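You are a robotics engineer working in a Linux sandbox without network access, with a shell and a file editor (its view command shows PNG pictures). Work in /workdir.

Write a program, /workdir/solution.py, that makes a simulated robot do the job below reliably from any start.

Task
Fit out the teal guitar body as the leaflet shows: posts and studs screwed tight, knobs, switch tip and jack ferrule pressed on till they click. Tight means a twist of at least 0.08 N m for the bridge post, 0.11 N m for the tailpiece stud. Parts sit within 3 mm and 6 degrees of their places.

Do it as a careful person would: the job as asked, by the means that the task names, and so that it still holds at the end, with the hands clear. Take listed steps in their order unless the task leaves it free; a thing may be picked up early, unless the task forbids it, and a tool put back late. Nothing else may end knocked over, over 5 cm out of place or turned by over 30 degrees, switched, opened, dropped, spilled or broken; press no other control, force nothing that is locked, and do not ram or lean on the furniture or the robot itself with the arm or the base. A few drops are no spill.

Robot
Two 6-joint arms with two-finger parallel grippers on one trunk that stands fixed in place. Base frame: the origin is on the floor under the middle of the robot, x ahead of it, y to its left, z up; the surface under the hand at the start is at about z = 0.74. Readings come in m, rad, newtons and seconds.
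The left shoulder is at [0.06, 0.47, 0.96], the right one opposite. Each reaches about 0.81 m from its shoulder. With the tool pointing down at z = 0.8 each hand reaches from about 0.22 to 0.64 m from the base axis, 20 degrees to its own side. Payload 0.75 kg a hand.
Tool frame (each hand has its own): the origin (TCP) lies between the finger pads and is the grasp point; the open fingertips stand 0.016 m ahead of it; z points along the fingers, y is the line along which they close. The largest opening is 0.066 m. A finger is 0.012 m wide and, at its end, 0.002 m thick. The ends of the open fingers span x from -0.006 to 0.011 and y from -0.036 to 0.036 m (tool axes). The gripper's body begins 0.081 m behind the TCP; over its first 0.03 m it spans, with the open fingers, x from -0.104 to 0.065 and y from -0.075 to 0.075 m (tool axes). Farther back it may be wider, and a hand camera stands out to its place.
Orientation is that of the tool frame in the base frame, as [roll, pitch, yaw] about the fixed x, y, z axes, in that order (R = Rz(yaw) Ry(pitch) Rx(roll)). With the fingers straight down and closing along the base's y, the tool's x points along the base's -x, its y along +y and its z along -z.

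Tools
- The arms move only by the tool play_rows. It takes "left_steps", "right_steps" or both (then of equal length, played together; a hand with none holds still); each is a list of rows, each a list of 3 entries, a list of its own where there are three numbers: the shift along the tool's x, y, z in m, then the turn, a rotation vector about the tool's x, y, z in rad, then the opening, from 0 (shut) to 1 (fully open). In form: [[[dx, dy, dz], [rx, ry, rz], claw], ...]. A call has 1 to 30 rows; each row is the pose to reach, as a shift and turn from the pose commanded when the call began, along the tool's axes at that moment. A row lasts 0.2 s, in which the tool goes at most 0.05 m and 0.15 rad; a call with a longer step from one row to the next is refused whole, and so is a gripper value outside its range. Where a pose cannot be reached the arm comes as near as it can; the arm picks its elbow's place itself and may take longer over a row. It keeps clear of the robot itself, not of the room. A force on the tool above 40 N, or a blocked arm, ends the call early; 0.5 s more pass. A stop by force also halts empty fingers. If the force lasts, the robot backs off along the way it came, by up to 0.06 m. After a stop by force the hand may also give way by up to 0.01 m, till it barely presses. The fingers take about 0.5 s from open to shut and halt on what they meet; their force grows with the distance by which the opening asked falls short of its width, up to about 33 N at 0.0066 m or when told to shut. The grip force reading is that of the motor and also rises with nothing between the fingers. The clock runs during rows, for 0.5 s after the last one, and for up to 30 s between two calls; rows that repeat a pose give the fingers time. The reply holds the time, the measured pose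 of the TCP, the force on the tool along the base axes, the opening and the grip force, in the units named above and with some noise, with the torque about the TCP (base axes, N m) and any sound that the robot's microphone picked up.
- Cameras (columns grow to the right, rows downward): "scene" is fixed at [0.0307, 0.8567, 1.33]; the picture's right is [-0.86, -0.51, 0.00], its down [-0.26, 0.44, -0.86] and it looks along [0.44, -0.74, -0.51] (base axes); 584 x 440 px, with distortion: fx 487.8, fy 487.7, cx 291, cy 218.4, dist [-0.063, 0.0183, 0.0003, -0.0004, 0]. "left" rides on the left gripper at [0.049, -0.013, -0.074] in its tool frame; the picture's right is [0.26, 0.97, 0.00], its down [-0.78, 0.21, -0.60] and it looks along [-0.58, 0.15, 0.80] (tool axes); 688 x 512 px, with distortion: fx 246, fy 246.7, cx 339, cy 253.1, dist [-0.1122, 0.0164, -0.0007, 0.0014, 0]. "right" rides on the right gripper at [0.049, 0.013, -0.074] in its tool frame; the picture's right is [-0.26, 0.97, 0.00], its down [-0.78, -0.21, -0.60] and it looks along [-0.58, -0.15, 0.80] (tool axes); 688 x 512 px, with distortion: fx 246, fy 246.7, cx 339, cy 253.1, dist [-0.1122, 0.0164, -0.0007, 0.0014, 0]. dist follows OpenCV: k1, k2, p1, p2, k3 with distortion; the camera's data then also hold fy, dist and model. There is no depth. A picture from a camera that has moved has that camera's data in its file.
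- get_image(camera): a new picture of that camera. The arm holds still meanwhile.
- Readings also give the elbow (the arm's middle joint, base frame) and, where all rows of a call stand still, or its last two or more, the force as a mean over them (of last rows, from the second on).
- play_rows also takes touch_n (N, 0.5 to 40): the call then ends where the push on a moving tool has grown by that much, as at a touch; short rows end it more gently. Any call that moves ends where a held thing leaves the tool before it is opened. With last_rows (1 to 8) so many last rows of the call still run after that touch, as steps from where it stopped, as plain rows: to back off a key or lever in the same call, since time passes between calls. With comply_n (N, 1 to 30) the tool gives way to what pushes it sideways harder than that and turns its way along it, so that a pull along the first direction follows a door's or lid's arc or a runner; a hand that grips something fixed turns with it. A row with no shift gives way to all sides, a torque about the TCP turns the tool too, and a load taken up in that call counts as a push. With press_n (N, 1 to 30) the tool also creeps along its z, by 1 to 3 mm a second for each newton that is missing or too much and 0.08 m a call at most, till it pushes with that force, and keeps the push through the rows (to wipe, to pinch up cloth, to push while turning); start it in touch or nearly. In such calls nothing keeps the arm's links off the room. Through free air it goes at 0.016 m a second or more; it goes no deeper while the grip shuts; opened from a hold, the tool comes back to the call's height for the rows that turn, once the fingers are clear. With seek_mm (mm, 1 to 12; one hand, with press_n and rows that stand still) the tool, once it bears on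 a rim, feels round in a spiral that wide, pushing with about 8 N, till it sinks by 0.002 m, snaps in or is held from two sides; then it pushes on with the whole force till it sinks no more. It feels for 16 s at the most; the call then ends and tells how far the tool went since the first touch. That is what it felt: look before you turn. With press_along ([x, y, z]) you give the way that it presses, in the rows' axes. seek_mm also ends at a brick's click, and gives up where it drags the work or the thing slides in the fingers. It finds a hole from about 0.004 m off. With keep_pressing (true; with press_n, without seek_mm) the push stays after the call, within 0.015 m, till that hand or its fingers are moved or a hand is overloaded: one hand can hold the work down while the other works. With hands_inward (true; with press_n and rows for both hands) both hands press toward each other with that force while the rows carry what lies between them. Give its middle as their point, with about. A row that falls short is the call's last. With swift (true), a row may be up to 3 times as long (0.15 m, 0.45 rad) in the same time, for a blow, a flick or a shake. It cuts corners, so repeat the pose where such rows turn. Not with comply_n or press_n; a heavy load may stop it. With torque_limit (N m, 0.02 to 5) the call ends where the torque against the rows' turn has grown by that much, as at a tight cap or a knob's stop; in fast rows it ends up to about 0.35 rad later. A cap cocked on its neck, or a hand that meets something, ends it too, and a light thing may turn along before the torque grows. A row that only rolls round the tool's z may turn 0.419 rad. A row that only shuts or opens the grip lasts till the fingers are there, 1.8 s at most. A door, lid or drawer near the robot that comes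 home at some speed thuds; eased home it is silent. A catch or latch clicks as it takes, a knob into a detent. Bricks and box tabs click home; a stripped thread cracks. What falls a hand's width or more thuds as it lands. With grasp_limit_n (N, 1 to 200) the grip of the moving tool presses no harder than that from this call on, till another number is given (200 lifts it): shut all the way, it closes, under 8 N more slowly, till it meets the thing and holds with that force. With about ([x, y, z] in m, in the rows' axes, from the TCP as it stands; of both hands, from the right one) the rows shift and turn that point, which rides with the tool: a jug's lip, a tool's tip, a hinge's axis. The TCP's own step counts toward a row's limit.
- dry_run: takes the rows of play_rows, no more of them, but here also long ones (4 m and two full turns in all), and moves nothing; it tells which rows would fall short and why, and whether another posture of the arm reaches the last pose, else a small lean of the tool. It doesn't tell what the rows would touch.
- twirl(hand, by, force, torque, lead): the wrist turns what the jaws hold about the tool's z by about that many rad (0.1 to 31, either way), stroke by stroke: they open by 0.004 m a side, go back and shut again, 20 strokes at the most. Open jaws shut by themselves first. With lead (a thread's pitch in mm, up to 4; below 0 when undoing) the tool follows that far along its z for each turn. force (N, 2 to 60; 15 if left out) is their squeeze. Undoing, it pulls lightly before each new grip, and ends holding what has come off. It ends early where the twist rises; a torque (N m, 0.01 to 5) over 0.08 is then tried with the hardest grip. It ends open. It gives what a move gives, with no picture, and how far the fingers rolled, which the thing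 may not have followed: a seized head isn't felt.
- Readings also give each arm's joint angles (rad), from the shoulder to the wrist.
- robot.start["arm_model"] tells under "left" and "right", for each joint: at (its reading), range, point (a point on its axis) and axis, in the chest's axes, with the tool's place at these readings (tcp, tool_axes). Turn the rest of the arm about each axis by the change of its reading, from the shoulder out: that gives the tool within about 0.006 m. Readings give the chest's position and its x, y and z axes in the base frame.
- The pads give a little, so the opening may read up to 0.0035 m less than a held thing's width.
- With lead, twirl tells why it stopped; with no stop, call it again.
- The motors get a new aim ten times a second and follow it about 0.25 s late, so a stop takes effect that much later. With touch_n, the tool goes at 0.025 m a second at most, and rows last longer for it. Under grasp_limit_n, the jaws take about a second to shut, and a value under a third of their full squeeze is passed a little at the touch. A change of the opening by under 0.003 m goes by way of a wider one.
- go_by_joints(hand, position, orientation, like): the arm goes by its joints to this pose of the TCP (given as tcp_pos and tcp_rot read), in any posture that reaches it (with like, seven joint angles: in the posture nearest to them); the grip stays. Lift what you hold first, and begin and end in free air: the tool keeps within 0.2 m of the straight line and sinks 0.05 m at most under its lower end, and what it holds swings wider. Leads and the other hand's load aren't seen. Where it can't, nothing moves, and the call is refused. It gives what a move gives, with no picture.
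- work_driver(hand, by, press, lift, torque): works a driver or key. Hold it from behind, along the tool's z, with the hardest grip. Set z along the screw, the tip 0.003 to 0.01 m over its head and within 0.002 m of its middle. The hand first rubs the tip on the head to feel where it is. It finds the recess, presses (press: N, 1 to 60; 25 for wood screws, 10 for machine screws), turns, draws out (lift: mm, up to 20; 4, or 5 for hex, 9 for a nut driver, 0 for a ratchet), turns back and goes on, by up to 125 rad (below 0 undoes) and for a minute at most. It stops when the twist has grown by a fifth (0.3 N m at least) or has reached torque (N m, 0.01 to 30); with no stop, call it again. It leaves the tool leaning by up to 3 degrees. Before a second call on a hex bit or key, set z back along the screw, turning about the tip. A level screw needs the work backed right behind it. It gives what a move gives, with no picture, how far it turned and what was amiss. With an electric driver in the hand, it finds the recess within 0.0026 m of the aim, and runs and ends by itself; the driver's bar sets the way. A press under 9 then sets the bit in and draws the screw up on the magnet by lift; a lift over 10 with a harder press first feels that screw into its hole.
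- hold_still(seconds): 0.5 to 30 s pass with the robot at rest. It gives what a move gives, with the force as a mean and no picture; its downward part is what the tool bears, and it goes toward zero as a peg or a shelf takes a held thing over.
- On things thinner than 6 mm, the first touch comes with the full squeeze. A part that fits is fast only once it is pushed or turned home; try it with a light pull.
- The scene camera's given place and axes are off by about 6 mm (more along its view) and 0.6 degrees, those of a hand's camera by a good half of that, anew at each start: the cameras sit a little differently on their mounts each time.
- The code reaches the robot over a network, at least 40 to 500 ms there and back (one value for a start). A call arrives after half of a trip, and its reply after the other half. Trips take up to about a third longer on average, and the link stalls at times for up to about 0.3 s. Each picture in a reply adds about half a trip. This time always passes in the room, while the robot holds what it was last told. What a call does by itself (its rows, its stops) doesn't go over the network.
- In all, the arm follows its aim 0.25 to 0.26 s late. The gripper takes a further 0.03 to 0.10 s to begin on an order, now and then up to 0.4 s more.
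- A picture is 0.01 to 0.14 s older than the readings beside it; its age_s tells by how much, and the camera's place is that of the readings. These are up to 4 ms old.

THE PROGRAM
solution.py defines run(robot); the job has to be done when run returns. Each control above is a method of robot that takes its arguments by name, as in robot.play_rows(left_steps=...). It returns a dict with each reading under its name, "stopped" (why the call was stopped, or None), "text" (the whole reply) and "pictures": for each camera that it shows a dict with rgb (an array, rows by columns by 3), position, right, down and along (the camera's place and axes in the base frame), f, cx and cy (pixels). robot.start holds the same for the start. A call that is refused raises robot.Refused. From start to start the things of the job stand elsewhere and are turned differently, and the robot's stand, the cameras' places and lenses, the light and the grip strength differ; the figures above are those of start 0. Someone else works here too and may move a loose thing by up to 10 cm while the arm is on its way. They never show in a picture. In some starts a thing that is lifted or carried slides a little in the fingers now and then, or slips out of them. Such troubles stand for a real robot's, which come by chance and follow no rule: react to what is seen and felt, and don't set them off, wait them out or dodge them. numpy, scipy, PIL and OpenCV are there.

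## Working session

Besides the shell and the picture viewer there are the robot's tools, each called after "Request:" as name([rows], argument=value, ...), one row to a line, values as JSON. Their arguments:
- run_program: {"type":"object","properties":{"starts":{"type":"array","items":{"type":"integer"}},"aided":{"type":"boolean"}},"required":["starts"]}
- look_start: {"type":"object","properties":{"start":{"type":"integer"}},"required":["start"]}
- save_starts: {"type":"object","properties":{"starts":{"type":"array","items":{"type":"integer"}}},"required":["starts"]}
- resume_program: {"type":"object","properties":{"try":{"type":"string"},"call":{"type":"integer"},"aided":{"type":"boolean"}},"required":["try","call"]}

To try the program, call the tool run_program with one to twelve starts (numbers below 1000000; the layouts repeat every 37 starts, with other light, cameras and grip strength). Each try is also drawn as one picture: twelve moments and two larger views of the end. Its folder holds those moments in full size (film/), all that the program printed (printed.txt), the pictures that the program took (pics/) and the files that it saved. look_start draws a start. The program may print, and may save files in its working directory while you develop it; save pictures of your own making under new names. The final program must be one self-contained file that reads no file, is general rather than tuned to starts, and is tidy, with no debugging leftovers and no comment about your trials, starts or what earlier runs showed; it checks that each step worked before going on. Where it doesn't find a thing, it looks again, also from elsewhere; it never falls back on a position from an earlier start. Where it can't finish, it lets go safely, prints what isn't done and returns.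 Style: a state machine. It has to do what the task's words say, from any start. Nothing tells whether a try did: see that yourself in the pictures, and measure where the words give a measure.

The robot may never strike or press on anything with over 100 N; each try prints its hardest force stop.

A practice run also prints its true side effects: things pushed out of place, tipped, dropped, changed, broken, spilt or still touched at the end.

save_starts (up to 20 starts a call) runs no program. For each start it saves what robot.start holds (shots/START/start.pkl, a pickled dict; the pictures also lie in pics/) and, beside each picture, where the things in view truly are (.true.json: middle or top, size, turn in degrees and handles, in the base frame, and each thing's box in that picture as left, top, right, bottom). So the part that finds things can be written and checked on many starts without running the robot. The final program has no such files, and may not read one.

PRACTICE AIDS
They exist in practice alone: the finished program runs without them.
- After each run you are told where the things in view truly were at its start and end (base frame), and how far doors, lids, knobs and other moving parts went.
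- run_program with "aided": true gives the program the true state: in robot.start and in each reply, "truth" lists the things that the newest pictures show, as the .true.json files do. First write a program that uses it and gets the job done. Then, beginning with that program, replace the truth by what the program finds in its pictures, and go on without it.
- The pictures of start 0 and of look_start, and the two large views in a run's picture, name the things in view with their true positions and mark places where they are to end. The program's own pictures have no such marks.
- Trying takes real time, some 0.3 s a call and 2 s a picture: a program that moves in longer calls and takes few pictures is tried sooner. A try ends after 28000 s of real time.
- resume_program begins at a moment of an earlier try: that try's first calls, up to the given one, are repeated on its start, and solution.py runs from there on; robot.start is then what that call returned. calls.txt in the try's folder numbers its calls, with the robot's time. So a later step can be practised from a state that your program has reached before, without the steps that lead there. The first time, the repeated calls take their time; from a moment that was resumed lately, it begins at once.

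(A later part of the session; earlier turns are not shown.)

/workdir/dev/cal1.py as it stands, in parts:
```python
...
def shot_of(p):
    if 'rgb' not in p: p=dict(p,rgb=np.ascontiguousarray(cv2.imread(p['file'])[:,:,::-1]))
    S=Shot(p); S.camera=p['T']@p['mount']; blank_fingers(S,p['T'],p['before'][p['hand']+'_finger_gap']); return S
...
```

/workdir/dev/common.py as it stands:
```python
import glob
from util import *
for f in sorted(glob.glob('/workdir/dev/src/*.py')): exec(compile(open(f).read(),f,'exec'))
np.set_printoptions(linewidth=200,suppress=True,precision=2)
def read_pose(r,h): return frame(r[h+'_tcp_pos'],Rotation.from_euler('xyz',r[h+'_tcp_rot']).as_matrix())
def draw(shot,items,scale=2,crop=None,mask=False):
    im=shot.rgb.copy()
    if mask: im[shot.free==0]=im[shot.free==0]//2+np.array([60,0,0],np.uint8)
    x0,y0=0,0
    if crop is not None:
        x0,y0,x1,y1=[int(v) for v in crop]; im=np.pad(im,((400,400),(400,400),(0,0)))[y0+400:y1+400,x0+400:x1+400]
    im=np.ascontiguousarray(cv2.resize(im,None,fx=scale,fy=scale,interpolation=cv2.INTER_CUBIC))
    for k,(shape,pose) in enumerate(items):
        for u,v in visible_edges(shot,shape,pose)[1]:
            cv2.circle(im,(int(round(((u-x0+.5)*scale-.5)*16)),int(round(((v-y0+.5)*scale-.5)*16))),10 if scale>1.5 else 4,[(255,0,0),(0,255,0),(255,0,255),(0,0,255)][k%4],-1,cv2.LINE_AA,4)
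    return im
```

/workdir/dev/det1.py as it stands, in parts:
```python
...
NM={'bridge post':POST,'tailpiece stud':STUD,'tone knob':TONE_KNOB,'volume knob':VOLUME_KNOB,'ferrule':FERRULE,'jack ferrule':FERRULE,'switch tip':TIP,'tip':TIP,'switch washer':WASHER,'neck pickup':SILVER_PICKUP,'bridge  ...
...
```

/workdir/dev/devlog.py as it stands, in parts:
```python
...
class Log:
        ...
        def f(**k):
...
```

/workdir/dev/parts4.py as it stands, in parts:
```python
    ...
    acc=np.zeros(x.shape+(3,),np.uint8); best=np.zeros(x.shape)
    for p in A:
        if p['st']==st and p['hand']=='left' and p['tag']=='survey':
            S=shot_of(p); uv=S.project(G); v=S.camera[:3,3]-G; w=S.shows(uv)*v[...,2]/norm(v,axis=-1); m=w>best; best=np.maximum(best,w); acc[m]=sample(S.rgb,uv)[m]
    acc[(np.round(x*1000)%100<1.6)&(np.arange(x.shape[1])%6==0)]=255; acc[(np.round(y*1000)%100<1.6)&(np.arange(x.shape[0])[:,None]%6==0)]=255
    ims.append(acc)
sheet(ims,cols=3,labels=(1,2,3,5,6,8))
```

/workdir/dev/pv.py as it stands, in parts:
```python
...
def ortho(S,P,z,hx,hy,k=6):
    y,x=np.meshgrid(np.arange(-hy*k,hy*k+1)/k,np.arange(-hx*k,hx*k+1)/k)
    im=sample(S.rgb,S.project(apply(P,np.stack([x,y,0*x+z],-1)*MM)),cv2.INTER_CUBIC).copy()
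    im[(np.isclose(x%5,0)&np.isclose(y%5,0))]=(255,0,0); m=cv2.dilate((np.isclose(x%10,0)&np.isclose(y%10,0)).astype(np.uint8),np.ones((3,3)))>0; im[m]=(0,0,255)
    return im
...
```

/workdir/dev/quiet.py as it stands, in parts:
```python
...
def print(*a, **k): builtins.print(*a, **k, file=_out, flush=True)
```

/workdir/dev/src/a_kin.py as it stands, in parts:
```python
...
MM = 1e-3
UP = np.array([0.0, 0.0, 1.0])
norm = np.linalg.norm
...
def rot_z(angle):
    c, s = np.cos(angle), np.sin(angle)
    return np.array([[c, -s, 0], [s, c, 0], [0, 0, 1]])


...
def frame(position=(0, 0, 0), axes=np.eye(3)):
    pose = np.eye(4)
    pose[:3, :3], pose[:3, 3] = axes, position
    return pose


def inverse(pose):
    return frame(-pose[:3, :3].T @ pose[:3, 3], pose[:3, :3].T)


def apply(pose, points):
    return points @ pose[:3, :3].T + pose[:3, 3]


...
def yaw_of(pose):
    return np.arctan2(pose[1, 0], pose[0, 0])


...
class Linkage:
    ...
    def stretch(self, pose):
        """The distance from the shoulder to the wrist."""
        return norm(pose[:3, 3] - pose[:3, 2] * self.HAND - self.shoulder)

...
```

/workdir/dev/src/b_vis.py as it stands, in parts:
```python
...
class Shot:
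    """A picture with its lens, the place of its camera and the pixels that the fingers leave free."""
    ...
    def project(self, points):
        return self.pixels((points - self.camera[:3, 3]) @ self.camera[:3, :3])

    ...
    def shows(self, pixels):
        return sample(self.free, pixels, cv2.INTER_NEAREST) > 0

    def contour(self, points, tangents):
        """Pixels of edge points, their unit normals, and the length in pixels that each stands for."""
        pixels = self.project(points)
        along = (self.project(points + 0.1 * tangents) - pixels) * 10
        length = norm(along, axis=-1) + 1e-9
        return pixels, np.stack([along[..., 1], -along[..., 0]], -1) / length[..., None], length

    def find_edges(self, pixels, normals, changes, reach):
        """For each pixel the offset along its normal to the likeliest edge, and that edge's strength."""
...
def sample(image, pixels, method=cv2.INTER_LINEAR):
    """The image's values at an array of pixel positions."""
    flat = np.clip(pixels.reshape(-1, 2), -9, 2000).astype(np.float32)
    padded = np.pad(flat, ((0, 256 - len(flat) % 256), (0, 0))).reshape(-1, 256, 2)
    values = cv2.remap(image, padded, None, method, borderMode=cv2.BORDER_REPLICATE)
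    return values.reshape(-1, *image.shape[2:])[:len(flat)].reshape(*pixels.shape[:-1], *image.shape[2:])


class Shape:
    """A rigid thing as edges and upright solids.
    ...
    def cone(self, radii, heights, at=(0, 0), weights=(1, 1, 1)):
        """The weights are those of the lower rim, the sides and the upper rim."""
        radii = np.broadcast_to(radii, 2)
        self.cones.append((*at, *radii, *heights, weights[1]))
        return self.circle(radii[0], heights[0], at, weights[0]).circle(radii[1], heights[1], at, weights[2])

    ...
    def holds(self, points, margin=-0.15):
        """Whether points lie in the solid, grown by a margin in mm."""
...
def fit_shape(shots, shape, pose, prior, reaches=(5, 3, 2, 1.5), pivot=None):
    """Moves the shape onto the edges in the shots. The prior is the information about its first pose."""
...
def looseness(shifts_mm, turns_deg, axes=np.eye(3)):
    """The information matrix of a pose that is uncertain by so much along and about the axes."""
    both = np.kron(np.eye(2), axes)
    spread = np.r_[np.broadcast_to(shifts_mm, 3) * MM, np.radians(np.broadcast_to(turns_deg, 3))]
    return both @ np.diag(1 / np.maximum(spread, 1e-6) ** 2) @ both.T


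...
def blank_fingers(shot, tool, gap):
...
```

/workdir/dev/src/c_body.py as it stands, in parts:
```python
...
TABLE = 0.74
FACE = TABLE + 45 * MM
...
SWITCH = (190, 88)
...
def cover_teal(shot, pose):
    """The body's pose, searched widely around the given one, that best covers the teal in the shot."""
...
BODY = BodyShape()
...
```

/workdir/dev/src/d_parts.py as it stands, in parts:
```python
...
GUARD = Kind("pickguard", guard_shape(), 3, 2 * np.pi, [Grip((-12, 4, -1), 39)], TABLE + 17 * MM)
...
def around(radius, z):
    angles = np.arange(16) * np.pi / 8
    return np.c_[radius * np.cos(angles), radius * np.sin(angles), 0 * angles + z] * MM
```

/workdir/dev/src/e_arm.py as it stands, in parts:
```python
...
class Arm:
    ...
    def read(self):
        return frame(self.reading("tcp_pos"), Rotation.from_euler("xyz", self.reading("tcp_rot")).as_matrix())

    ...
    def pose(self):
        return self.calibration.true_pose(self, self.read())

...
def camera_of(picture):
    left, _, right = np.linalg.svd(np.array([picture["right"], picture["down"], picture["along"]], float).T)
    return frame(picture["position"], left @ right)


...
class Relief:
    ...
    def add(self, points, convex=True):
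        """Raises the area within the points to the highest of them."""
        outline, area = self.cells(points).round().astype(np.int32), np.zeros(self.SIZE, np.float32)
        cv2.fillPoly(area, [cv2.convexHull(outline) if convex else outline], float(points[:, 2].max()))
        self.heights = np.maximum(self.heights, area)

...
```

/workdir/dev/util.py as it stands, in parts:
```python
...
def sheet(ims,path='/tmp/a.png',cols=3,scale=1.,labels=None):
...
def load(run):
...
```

View /tmp/a.png

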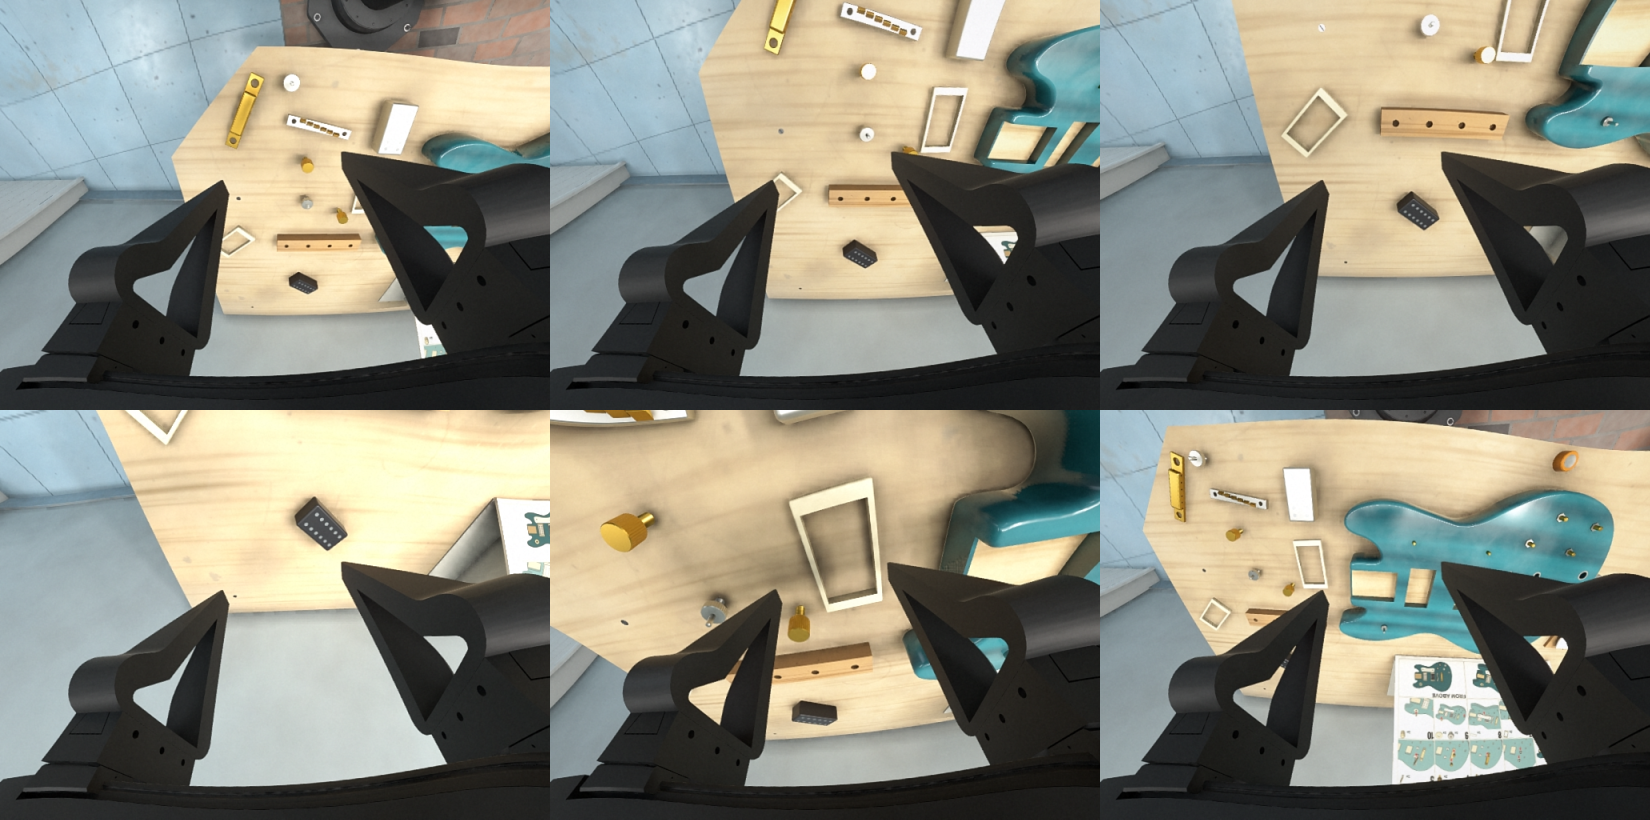

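View /workdir/runs/004_start0/pics/009_left.png

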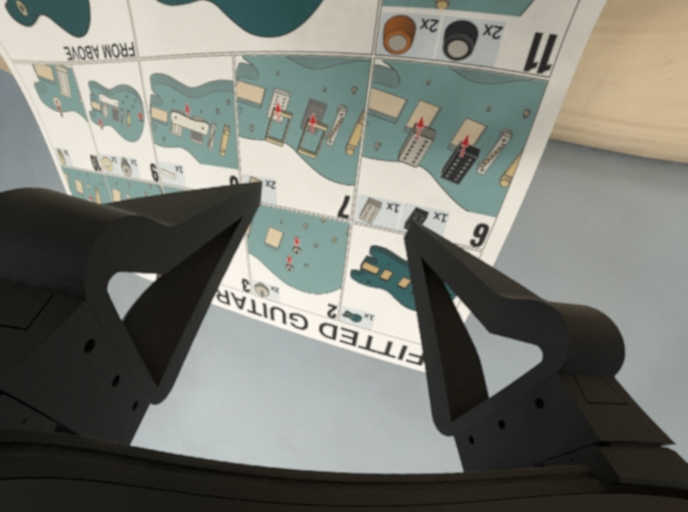

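```bash
cd /workdir/dev
cat > /tmp/t.py <<'E'
import sys; sys.path.insert(0,'/workdir/dev')
from common import *
for st in range(12):
    r=pickle.load(open(f'/workdir/shots/{st}/start.pkl','rb'))
    S=Shot(r['pictures']['scene']); S.camera=camera_of(r['pictures']['scene'])
    B=cover_teal(S,frame((.47,.08,FACE-.01),rot_z(-np.pi/2)))
    o=[B[:2,3]]
    for h in ('left','right'):
        S=Shot(r['pictures'][h]); S.camera=camera_of(r['pictures'][h]); blank_fingers(S,read_pose(r,h),.066)
        o.append(cover_teal(S,frame((.47,.08,FACE),rot_z(-np.pi/2)))[:2,3])
    sh=[np.add(r['chest position'],r['arm_model'][h]['point'][1]) for h in ('left','right')]
    print(st,np.array(o).ravel()*1000//1,np.degrees(yaw_of(B)).round(),np.array(sh).ravel()*1000//1)
E
python3 /tmp/t.py; cat cal1.py det1.py
```

```text
0 [480.  86. 453.  84. 443.  86.] -91.0 [  60.  469.  959.   60. -471.  959.]
1 [445.  92. 459.  62. 474.  40.] -91.0 [  60.  469.  959.   60. -471.  959.]
2 [472. 168. 488. 178. 474. 118.] -90.0 [  59.  470.  960.   59. -470.  960.]
3 [451.  56. 431.   7. 459.   3.] -85.0 [  59.  470.  960.   59. -470.  960.]
4 [472.  66. 457.  60. 445.  86.] -91.0 [  59.  470.  959.   59. -470.  959.]
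5 [451. 140. 459. 128. 465. 130.] -89.0 [  60.  469.  960.   60. -471.  960.]
6 [490.  80. 468.  86. 457.  88.] -92.0 [  60.  469.  960.   60. -471.  960.]
7 [478.  84. 459.  70. 480.  69.] -94.0 [  59.  470.  960.   59. -470.  960.]
8 [445.  74. 437.  31. 465.  33.] -92.0 [  60.  469.  960.   60. -471.  960.]
9 [412. 100. 399.  84. 410.  25.] -90.0 [  60.  470.  960.   60. -470.  960.]
10 [472.  72. 461.  94. 455. 100.] -92.0 [  59.  470.  959.   59. -470.  959.]
11 [482. 128. 468. 126. 451. 130.] -93.0 [  60.  470.  959.   60. -470.  959.]
from common import *
import types,time
BODY=BodyShape()
def mount_of(p,h):
    S=Shot(p); S.camera=inverse(read_pose(p['before'],h))@frame(p['position'],Rc(p))
    u,_,v=np.linalg.svd(S.camera[:3,:3]); S.camera[:3,:3]=u@v
    f=fit_shape([S],finger_shape(.066),np.eye(4),looseness(5,.22),(30,20,12,7,4,2,1.5),S.camera[:3,3]); return inverse(f.pose)@S.camera,f
def calibrate(run,st,verbose=True):
    P=load(run)[1]
    sc=[p for p in P if p['hand']=='scene'][0]; S=Shot(sc); S.camera=frame(sc['position'],Rc(sc))
    C=Calibration(frame((.47,.07,FACE),rot_z(-np.pi/2)))
    for h,s in(('left',1),('right',-1)):
        arm=types.SimpleNamespace(name=h,linkage=Linkage((.06,.47*s,.96)))
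        Q=[p for p in P if p['hand']==h]; m,f=max((mount_of(p,h) for p in Q[:4]),key=lambda r:r[1].support); log=[]
        for p in Q: p['arm']=arm; p['mount']=m; p['read']=read_pose(p['before'],h)
        for i,p in enumerate([p for p in Q if p['tag']=='body']+[p for p in Q if p['tag']!='body' and p['before'][h+'_finger_gap']>.06]):
            S=Shot(p); T=C.true_pose(arm,p['read']); S.camera=T@m; blank_fingers(S,T,p['before'][h+'_finger_gap'])
            if i==0: f=search_body(S,C.body(),T[:3,3])
            else: f=fit_shape([S],BODY,C.body(),np.linalg.inv(9*C.doubt(arm,p['read'])),(9,6,4,3,2,1.5) if i<3 else (5,3,2,1.5),T[:3,3])
            ok=f.support>.65 and f.length>200
            if f.length>200: log.append('%.2f/%.1f'%(f.support,norm(apply(C.body()@inverse(f.pose),T[:3,3])-T[:3,3])/MM))
            if ok: C.learn(arm,p['read'],inverse(T)@f.pose,f.information)
        if verbose: print(h,(m[:3,3])/MM,' '.join(log))
    print(C.state[:4]*[1e3,1e3,1e3,57.3])
    for p in P:
        if p['hand']!='scene': p['T']=C.true_pose(p.pop('arm'),p['read']); p['body']=C.body(); p['st']=st
    return [p for p in P if p['hand']!='scene']
def shot_of(p):
    if 'rgb' not in p: p=dict(p,rgb=np.ascontiguousarray(cv2.imread(p['file'])[:,:,::-1]))
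    S=Shot(p); S.camera=p['T']@p['mount']; blank_fingers(S,p['T'],p['before'][p['hand']+'_finger_gap']); return S
if __name__=='__main__':
    A=[]
    for st in(1,2,3,5,6,8): A+=[{k:v for k,v in p.items() if k!='rgb'} for p in calibrate(f'008_start{st}',st)]
    pickle.dump(A,open('views.pkl','wb'))
from pv import *
import time
NM={'bridge post':POST,'tailpiece stud':STUD,'tone knob':TONE_KNOB,'volume knob':VOLUME_KNOB,'ferrule':FERRULE,'jack ferrule':FERRULE,'switch tip':TIP,'tip':TIP,'switch washer':WASHER,'neck pickup':SILVER_PICKUP,'bridge pickup':BLACK_PICKUP,'pickup ring':RING,'guitar bridge':BRIDGE,'tailpiece':TAILPIECE,'white pickguard':GUARD}
if __name__=='__main__':
 out={}
 for st in TR:
  t0=time.time()
  for h,patch,kinds in (('left',Patch((.22,0),(.82,.72)),(GUARD,WASHER,TONE_KNOB,FERRULE,TIP)),('right',Patch((.22,-.66),(.82,0)),(SILVER_PICKUP,RING,BRIDGE,TAILPIECE,POST,STUD))):
    Ss=[shot_of(p) for p in A if p['st']==st and p['hand']==h and p['tag']=='survey']
    for k in kinds:
        o=[]
        for c in spot(Ss,patch,k,k.shelf,{TONE_KNOB:5,GUARD:2,WASHER:2,TIP:12,FERRULE:3,BRIDGE:2,TAILPIECE:2}.get(k,3)):
            f=fit_shape(Ss,k.shape,c.pose,looseness((3,3,.7),(.3,.3,3)),(3,2,1.5))
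            t=min(TR[st].values(),key=lambda t:apart(t['pose'],f.pose)); d=apart(t['pose'],f.pose)/MM
            if k is TIP and d>5 and len(o)>1: o.append('.'); continue
            o.append('%s %.2f/%.2f'%((NM[t['name']].name.split()[-1]+('T' if t['tilt']>3 else '')) if d<8 else '-',c.support,f.support))
        out.setdefault(k.name,[]).append(f'{st} '+' | '.join(o))
  print(time.time()-t0)
 for k in out: print(k); print('\n'.join('   '+l for l in out[k]))
```

```bash
cd /workdir/dev; cat > col1.py <<'E'
from det1 import *
def core(shape):
    c=shape.corners; p=np.random.default_rng(0).uniform(c.min(0),c.max(0),(600,3)); return p[shape.holds(p,-.5)][:150]
out={}
for st in TR:
    print(st,[p for p in A if p['st']==st][0]['body'][:2,3]*1000)
    for h in ('left','right'):
        Ss=[shot_of(p) for p in A if p['st']==st and p['hand']==h and p['tag']=='survey']
        for t in TR[st].values():
            if (t['pose'][1,3]>0)!=(h=='left'): continue
            k=NM[t['name']]; f=fit_shape(Ss,k.shape,t['pose'],looseness((3,3,.7),(.3,.3,3)),(5,3,2,1.5))
            def col(pts):
                c=np.concatenate([sample(S.image,px)[S.shows(px)] for S in Ss for px in [S.project(pts)]]).mean(0); return c[0],c[1]/c[0],c[2]/c[0]
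            c=col(apply(f.pose,core(k.shape))); b=col(f.pose[:3,3]+around(k.radius/MM+15,0))
            out.setdefault(k.name,[]).append('%.2f %.2f %.2f'%(c[0]/b[0],c[1],c[2]))
        out.setdefault('table',[]).append('%.0f %.2f %.2f'%b)
for k in out: print(k,' | '.join(out[k]))
E
python3 col1.py; cat > /tmp/t.py <<'E'
import sys; sys.path.insert(0,'/workdir/dev')
from util import *
sheet([pickle.load(open(f'/workdir/shots/{st}/start.pkl','rb'))['pictures']['scene']['rgb'][:,:500] for st in range(12)],cols=4,scale=.8,labels=range(12))
E
python3 /tmp/t.py
```

```text
1 [461.41  82.5 ]
2 [460.13 186.17]
3 [463.89  35.28]
5 [465.84 125.08]
6 [464.36  74.25]
8 [465.95  22.7 ]
pickguard 1.27 0.01 0.02 | 1.34 0.01 0.02 | 1.33 -0.03 -0.01 | 1.17 0.01 0.01 | 1.32 0.00 0.02 | 1.20 0.01 0.02
switch washer 1.33 0.02 0.12 | 1.29 0.06 0.13 | 1.35 -0.01 0.05 | 1.25 0.02 0.06 | 1.41 0.04 0.17 | 1.33 0.03 0.07
amber knob 0.78 0.26 0.46 | 0.93 0.23 0.41 | 1.05 0.18 0.28 | 1.08 0.20 0.32 | 0.97 0.11 0.23 | 1.08 0.08 0.17 | 1.08 0.18 0.29 | 1.02 0.14 0.25 | 1.07 0.13 0.24 | 0.94 0.23 0.39 | 0.96 0.12 0.22 | 0.91 0.21 0.34
black knob 0.83 -0.01 0.02 | 0.80 -0.00 0.04 | 0.69 0.03 0.05 | 0.45 0.04 0.08 | 0.91 -0.06 -0.05 | 0.96 -0.05 -0.04 | 0.54 0.03 0.07 | 0.70 0.02 0.04 | 0.68 -0.02 0.00 | 0.43 -0.03 0.04 | 0.59 -0.01 -0.02 | 0.74 -0.01 -0.02
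jack ferrule 1.11 -0.01 0.03 | 1.17 0.02 0.04 | 1.18 0.02 0.04 | 1.18 -0.03 -0.01 | 1.03 0.00 0.05 | 1.31 0.00 0.01 | 0.71 0.03 0.10
switch tip 0.97 0.04 0.21 | 0.93 0.09 0.24 | 0.93 0.09 0.24 | 1.05 -0.02 0.11 | 1.03 0.03 0.15 | 1.13 0.04 0.19 | 1.12 0.04 0.12
table 194 0.09 0.21 | 163 0.15 0.32 | 203 0.13 0.26 | 180 0.16 0.29 | 178 0.03 0.16 | 174 0.08 0.20 | 207 0.10 0.26 | 190 0.12 0.29 | 162 0.10 0.24 | 139 0.14 0.30 | 185 0.14 0.25 | 182 0.10 0.21
silver pickup 1.35 0.02 0.04 | 1.04 0.04 0.08 | 1.29 0.00 0.01 | 1.04 0.03 0.06 | 1.31 0.03 0.04 | 1.28 0.00 0.01
pickup ring 1.19 0.03 0.13 | 1.08 0.06 0.21 | 1.01 0.04 0.15 | 1.05 0.04 0.15 | 1.02 0.02 0.09 | 1.16 0.01 0.08 | 1.06 0.03 0.14 | 1.06 0.03 0.09 | 1.15 0.06 0.20 | 1.18 0.05 0.15 | 1.15 0.02 0.06 | 0.99 0.05 0.15
black pickup 0.57 0.00 0.02 | 0.55 0.02 -0.00 | 0.43 -0.06 -0.08 | 0.36 0.05 0.08 | 0.58 -0.00 -0.00 | 0.64 0.01 -0.04
bridge 0.94 0.06 0.16 | 0.97 0.04 0.08 | 1.02 0.02 0.10 | 0.99 0.06 0.11 | 0.85 0.06 0.17 | 1.08 0.06 0.11
tailpiece 0.74 0.20 0.71 | 0.84 0.14 0.52 | 0.63 0.20 0.75 | 0.85 0.18 0.67 | 0.50 0.31 0.85 | 0.59 0.26 0.74
bridge post 0.76 0.05 0.15 | 0.80 0.03 0.12 | 0.91 0.02 0.05 | 0.84 0.04 0.09 | 0.87 -0.03 0.02 | 1.00 -0.01 0.02 | 1.04 0.01 0.05 | 1.14 0.00 0.02 | 1.12 0.00 0.04 | 0.66 0.07 0.17 | 1.00 0.02 0.03 | 0.95 0.02 0.04
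tailpiece stud 0.62 0.37 0.89 | 0.90 0.19 0.56 | 0.78 0.31 0.81 | 0.76 0.23 0.47 | 0.60 0.30 0.83 | 0.91 0.14 0.51 | 0.84 0.19 0.46 | 0.95 0.13 0.36 | 0.60 0.35 0.85 | 0.86 0.26 0.74 | 0.67 0.35 0.83 | 0.63 0.29 0.72
```

View /tmp/a.png

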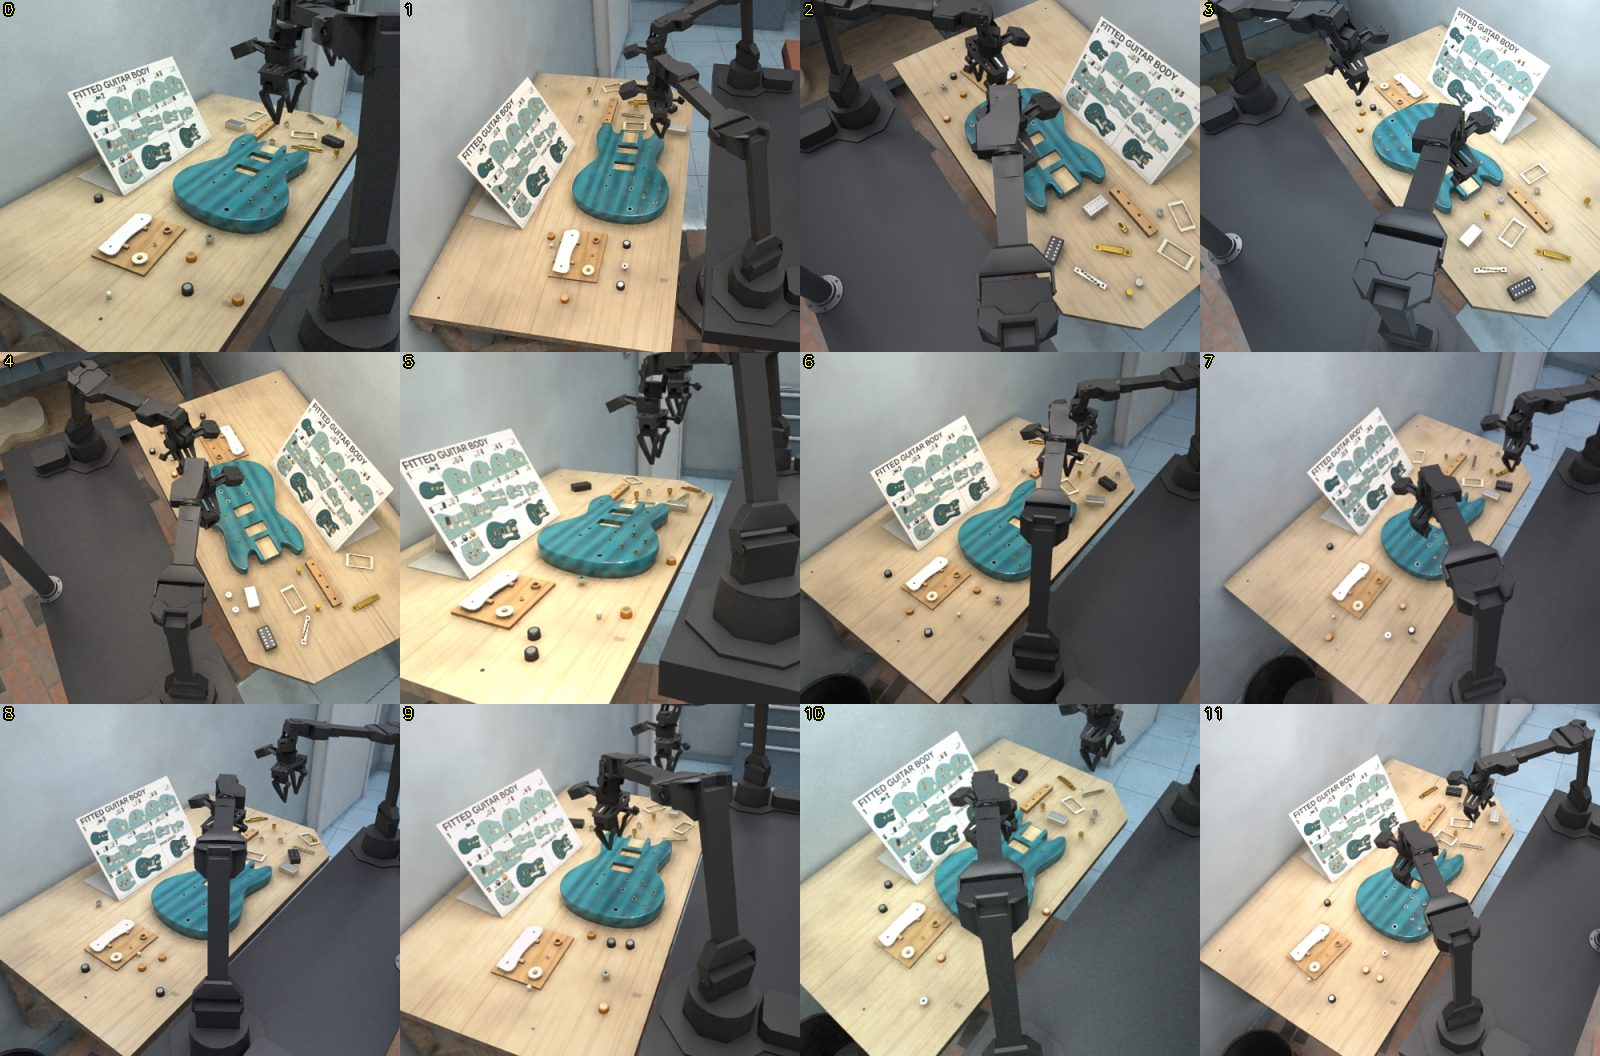

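```bash
cd /workdir/dev; cat > fx1.py <<'E'
from det1 import *
ims=[]
for st in (1,5,6):
    g=[t for t in TR[st].values() if t['name']=='white pickguard'][0]['pose']
    Ss=[shot_of(p) for p in A if p['st']==st and p['hand']=='left' and p['tag']=='survey']
    g=fit_shape(Ss,GUARD.shape,g,looseness((3,3,.7),(.3,.3,3)),(5,3,2,1.5)).pose
    P=frame((*g[:2,3],TABLE),rot_z(yaw_of(g)))@frame((0,.04,0)); print(g[:3,3],np.degrees(yaw_of(g)),[S.camera[:3,3].round(2) for S in Ss])
    Ss.sort(key=lambda S:-S.shows(S.project(apply(P,around(90,0)))).sum()+norm(S.camera[:3,3]-P[:3,3]))
    ims+=[ortho(S,P,6,105,85,3) for S in Ss[:1]]
sheet(ims,cols=3)
ims=[]
for st in (1,5,6,8):
    Ss=[shot_of(p) for p in A if p['st']==st and p['hand']=='right' and p['tag']=='survey']
    P=frame((.56,-.3,TABLE))
    Ss.sort(key=lambda S:-S.shows(S.project(apply(P,around(70,0)))).sum()+norm(S.camera[:3,3]-P[:3,3]))
    ims+=[ortho(S,P,20,70,130,2) for S in Ss[:2]]
sheet(ims,'/tmp/b.png',cols=2)
E
python3 fx1.py
```

```text
[0.57 0.38 0.76] -89.45015288461283 [array([0.27, 0.36, 1.01]), array([0.39, 0.36, 1.01]), array([0.51, 0.36, 1.  ]), array([0.58, 0.37, 0.98])]
[0.59 0.43 0.76] -91.64407846367348 [array([0.27, 0.35, 1.02]), array([0.39, 0.35, 1.01]), array([0.5 , 0.35, 1.01]), array([0.57, 0.36, 0.99])]
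[0.57 0.35 0.76] -90.32623695249244 [array([0.27, 0.35, 1.01]), array([0.39, 0.36, 1.01]), array([0.51, 0.35, 1.01]), array([0.58, 0.36, 0.98])]
```

View /tmp/a.png

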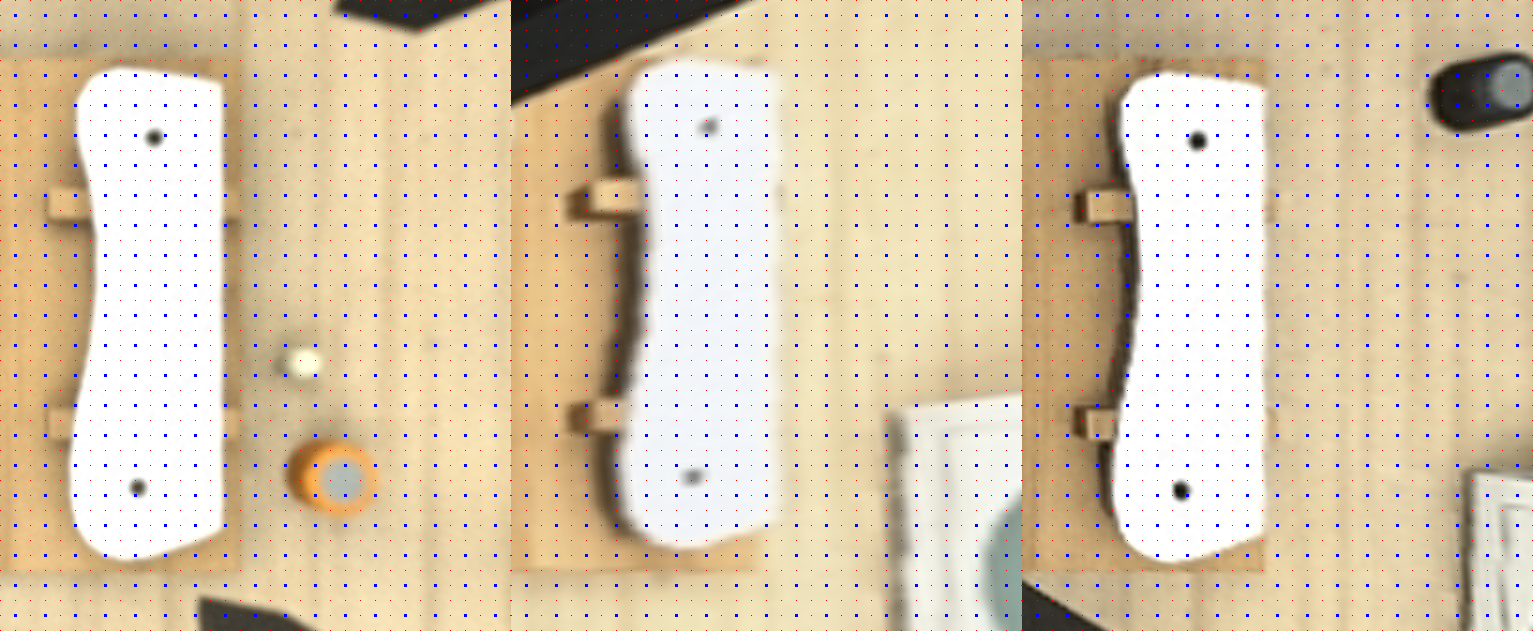

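View /tmp/b.png

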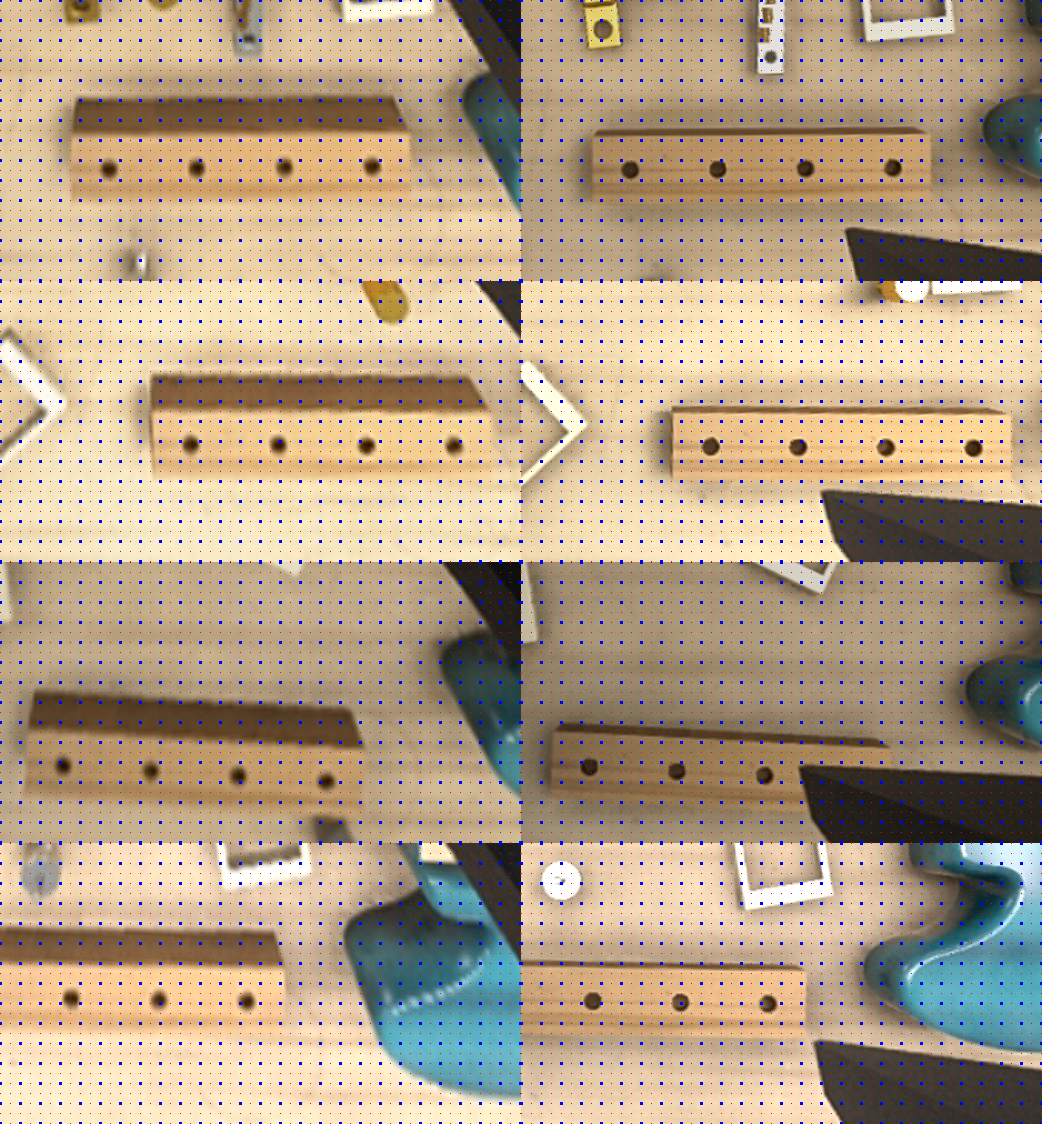

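```bash
cd /workdir/dev; sed -i 's/frame((0,.04,0))/frame((0,-.04,0))/' fx1.py; python3 - <<'E'
s=open('fx1.py').read(); s=s[:s.index("ims=[]\nfor st in (1,5,6,8)")]
s+='''
c=[]
for p in A:
    cam=p['T']@p['mount']; w=apply(p['body'],np.array([*SWITCH,6])*MM); loc=apply(inverse(cam),w)
    if loc[2]>0 and abs(loc[0]/loc[2])<1.2 and -1<loc[1]/loc[2]<.6 and norm(loc)<.25: c.append((loc[2],p,w))
c.sort(key=lambda v:v[0]); ims=[]
for d,p,w in c:
    S=shot_of(p); u=S.project(w)
    if S.shows(u[None])[0] and len(ims)<12:
        r=int(.018*246/d); ims+= [cv2.resize(draw(S,it,300/(2*r),(u[0]-r,u[1]-r,u[0]+r,u[1]+r)),(300,300)) for it in ([],[(BODY,p['body'])])]
sheet(ims,'/tmp/b.png',cols=4)
'''
open('fx1.py','w').write(s)
E
python3 fx1.py >/dev/null
```

```text
(no output)
```

View /tmp/a.png

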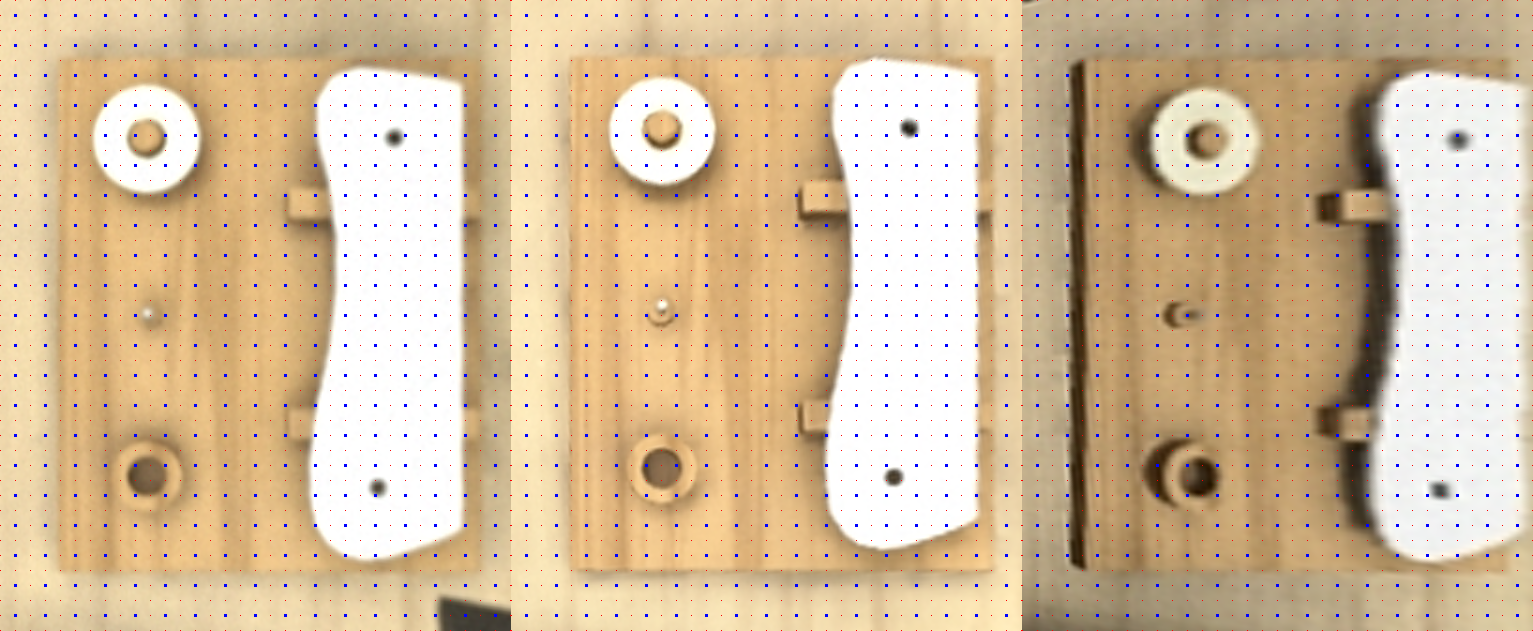

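View /tmp/b.png

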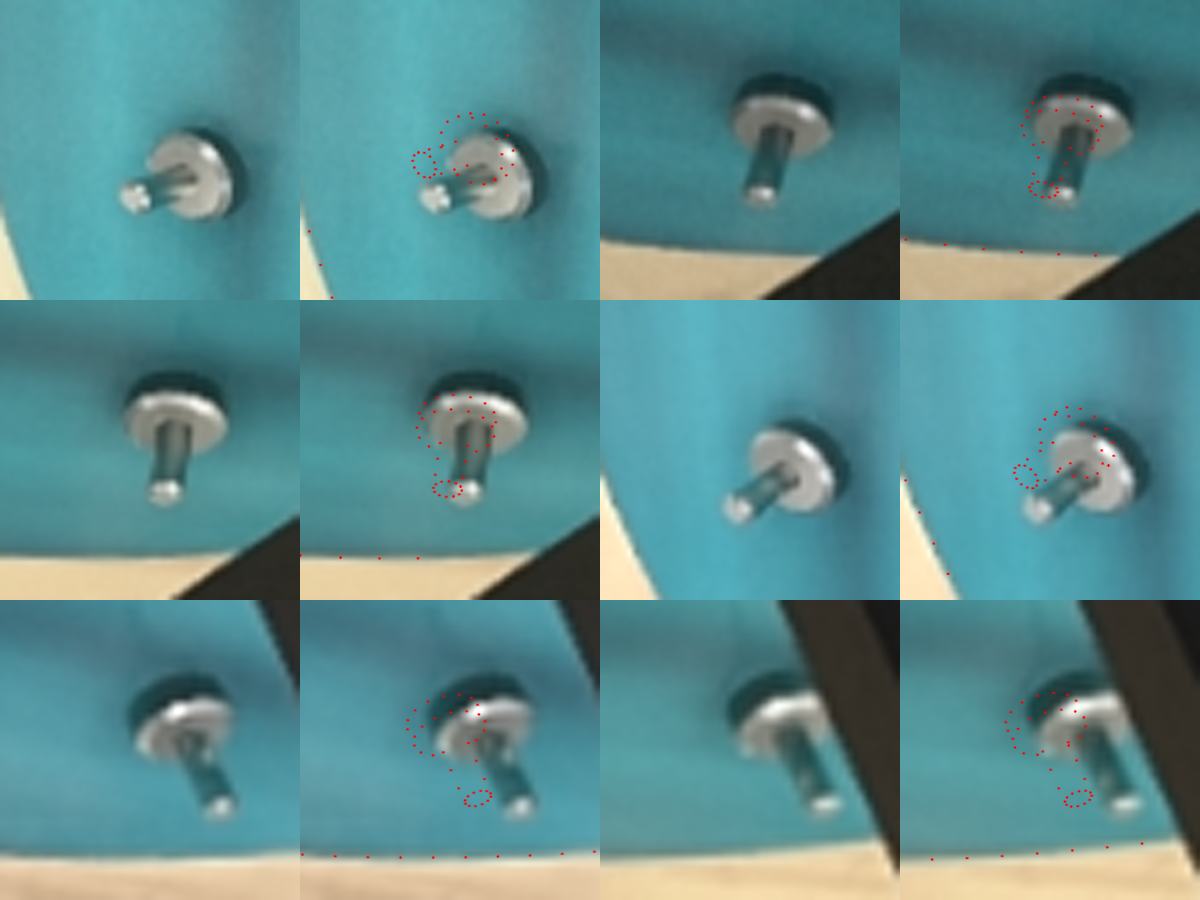

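```bash
cd /workdir/dev; python3 cal1.py | cut -c1-400; cat > sw1.py <<'E'
from det1 import *
from scipy.optimize import least_squares
c=[]
for p in A:
    cam=p['T']@p['mount']; w=apply(p['body'],np.array([*SWITCH,6])*MM); loc=apply(inverse(cam),w)
    if loc[2]>0 and abs(loc[0]/loc[2])<1.2 and -1<loc[1]/loc[2]<.6 and norm(loc)<.3: c.append((loc[2],p,w))
c.sort(key=lambda v:v[0]); Ss=[]
for d,p,w in c:
    S=shot_of(p); u=S.project(w)
    if S.shows(u[None])[0]:
        f=fit_shape([S],BODY,p['body'],looseness(1,.3),(3,2,1.5)); S.camera=inverse(f.pose)@S.camera; S.d=d; S.st=p['st']
        if f.support>.7: Ss.append(S)
def shp(x): return Shape().cone(x[2],(0,x[3]),x[:2],(.3,0,1)).cone(x[4],(x[3],x[5]),x[:2],(0,1,.5))
x=np.array([190,88,5.5,3,1.8,13.])
for st in sorted({S.st for S in Ss}):
    f=fit_shape([S for S in Ss if S.st==st],shp(x),np.eye(4),looseness((3,3,.01),.01),(6,4,3,2,1.5)); print(st,sum(S.st==st for S in Ss),f.pose[:3,3]/MM,f.support)
for it,reach in enumerate((5,4,3,2,2,1.5,1.5)):
    def pts(x,S):
        sh=Shape(spacing=99)
        a=np.arange(16)*np.pi/8; R=np.c_[np.cos(a),np.sin(a),0*a]; T=np.cross(UP,R); c=np.r_[x[:2],0]
        v=S.camera[:3,3]/MM-c; n=np.cross(UP,v); n/=norm(n); z=np.array([6,7.5,9,10.5])[:,None]*UP
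        return np.r_[R*x[2]+c+UP*x[3],R*x[4]+c+UP*x[5],c+z+n*x[4],c+z-n*x[4]]*MM,np.r_[T,T,np.tile(UP,(8,1))]*MM,np.r_[np.ones(16),.4*(R@v<0),np.ones(8)]
    D=[]
    for S in Ss:
        P,T,w=pts(x,S); px,n,_=S.contour(P,T); o,s=S.find_edges(px,n,np.zeros((len(px),3)),reach); D.append((px+n*o[:,None],n,w*(s>4)*S.shows(px)))
    x=least_squares(lambda x:np.concatenate([w*((S.project(pts(x,S)[0])-q)*n).sum(1) for S,(q,n,w) in zip(Ss,D)]),x,loss='cauchy',f_scale=.5).x
print(x)
ims=[]
for S in Ss[:8]:
    u=S.project(np.array([*SWITCH,6])*MM); r=int(.016*246/S.d); ims.append(cv2.resize(draw(S,[(shp(x),np.eye(4))],250/(2*r),(u[0]-r,u[1]-r,u[0]+r,u[1]+r)),(250,250)))
sheet(ims,cols=4)
E
python3 sw1.py
```

```text
left [ 44.41 -14.08 -66.92] 0.80/10.1 0.87/4.0 0.91/0.6 0.87/0.3 0.93/1.1 0.87/0.4 0.85/0.1
right [ 52.41  15.91 -78.  ] 0.93/8.0 0.93/0.7 0.88/0.7 0.95/0.4 0.92/0.5 0.91/0.2 0.95/1.0 0.90/0.4 0.91/0.4
[461.41  82.5  784.98 -89.52]
left [ 50.62 -11.68 -75.15] 0.91/99.6 0.94/5.5 0.92/0.8 0.96/0.4 0.93/0.2 0.91/0.2 0.93/0.7 0.93/0.6 0.96/0.5 0.90/0.8 0.81/0.4
right [ 52.07  12.64 -71.64] 0.92/14.1 0.92/1.9 0.87/0.3 0.96/0.2 0.94/0.3 0.91/0.3 0.99/2.2 0.81/0.4 0.91/1.0
[460.13 186.17 784.89 -88.65]
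left [ 47.5  -16.86 -68.04] 0.83/47.7 0.90/3.0 0.91/1.3 0.92/0.6 0.92/0.5 0.86/0.3 0.92/0.4 0.82/0.3
right [ 54.02  12.21 -74.78] 0.93/16.5 0.92/1.6 0.94/0.7 0.93/0.6 0.91/0.6 0.93/0.4 0.98/0.7 0.91/0.6 0.96/0.3
[463.89  35.28 784.95 -89.07]
left [ 51.72 -16.35 -78.  ] 0.91/61.4 0.90/5.1 0.92/0.4 0.92/0.2 0.95/0.6 0.91/0.3 0.93/0.8 0.95/0.3 0.98/0.3 0.93/0.5 0.93/0.4
right [ 55.07   8.38 -80.15] 0.91/3.2 0.91/1.4 0.87/1.2 0.95/0.4 0.96/0.2 0.90/0.2 0.91/0.2
[465.84 125.08 784.92 -90.35]
left [ 48.03 -14.57 -70.02] 0.93/11.5 0.89/2.5 0.93/0.2 0.94/0.6 0.91/0.6 0.90/0.5 0.96/0.7 0.98/0.5 0.90/0.5
right [ 46.76  12.19 -70.43] 0.91/3.4 0.92/1.4 0.86/0.5 0.94/0.2 0.88/0.7 0.90/0.2 0.91/0.2
[464.36  74.25 784.94 -90.29]
left [ 51.06 -12.82 -80.14] 0.89/33.8 0.88/0.8 0.93/1.3 0.93/0.1 0.93/0.9 0.90/0.3 0.94/2.1
right [ 47.97  13.91 -70.52] 0.93/26.7 0.90/0.9 0.94/0.3 0.94/0.1 0.92/0.3 0.97/0.4 0.97/0.4 0.92/0.8 0.89/0.3 0.95/0.5
[465.95  22.7  785.   -90.94]
1 5 [-2.   -3.38  0.  ] 0.7253420125176752
2 6 [-1.98 -3.65  0.  ] 0.7090112693596142
3 4 [-1.89 -3.59  0.  ] 0.7048229444733944
5 4 [-0.41 -1.06 -0.  ] 0.2887163976698028
6 4 [-1.96 -3.28  0.  ] 0.7014842259373909
8 3 [-1.92 -3.5   0.  ] 0.7035331912147658
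[188.03  84.14   5.77   3.87   1.96  12.42]
```

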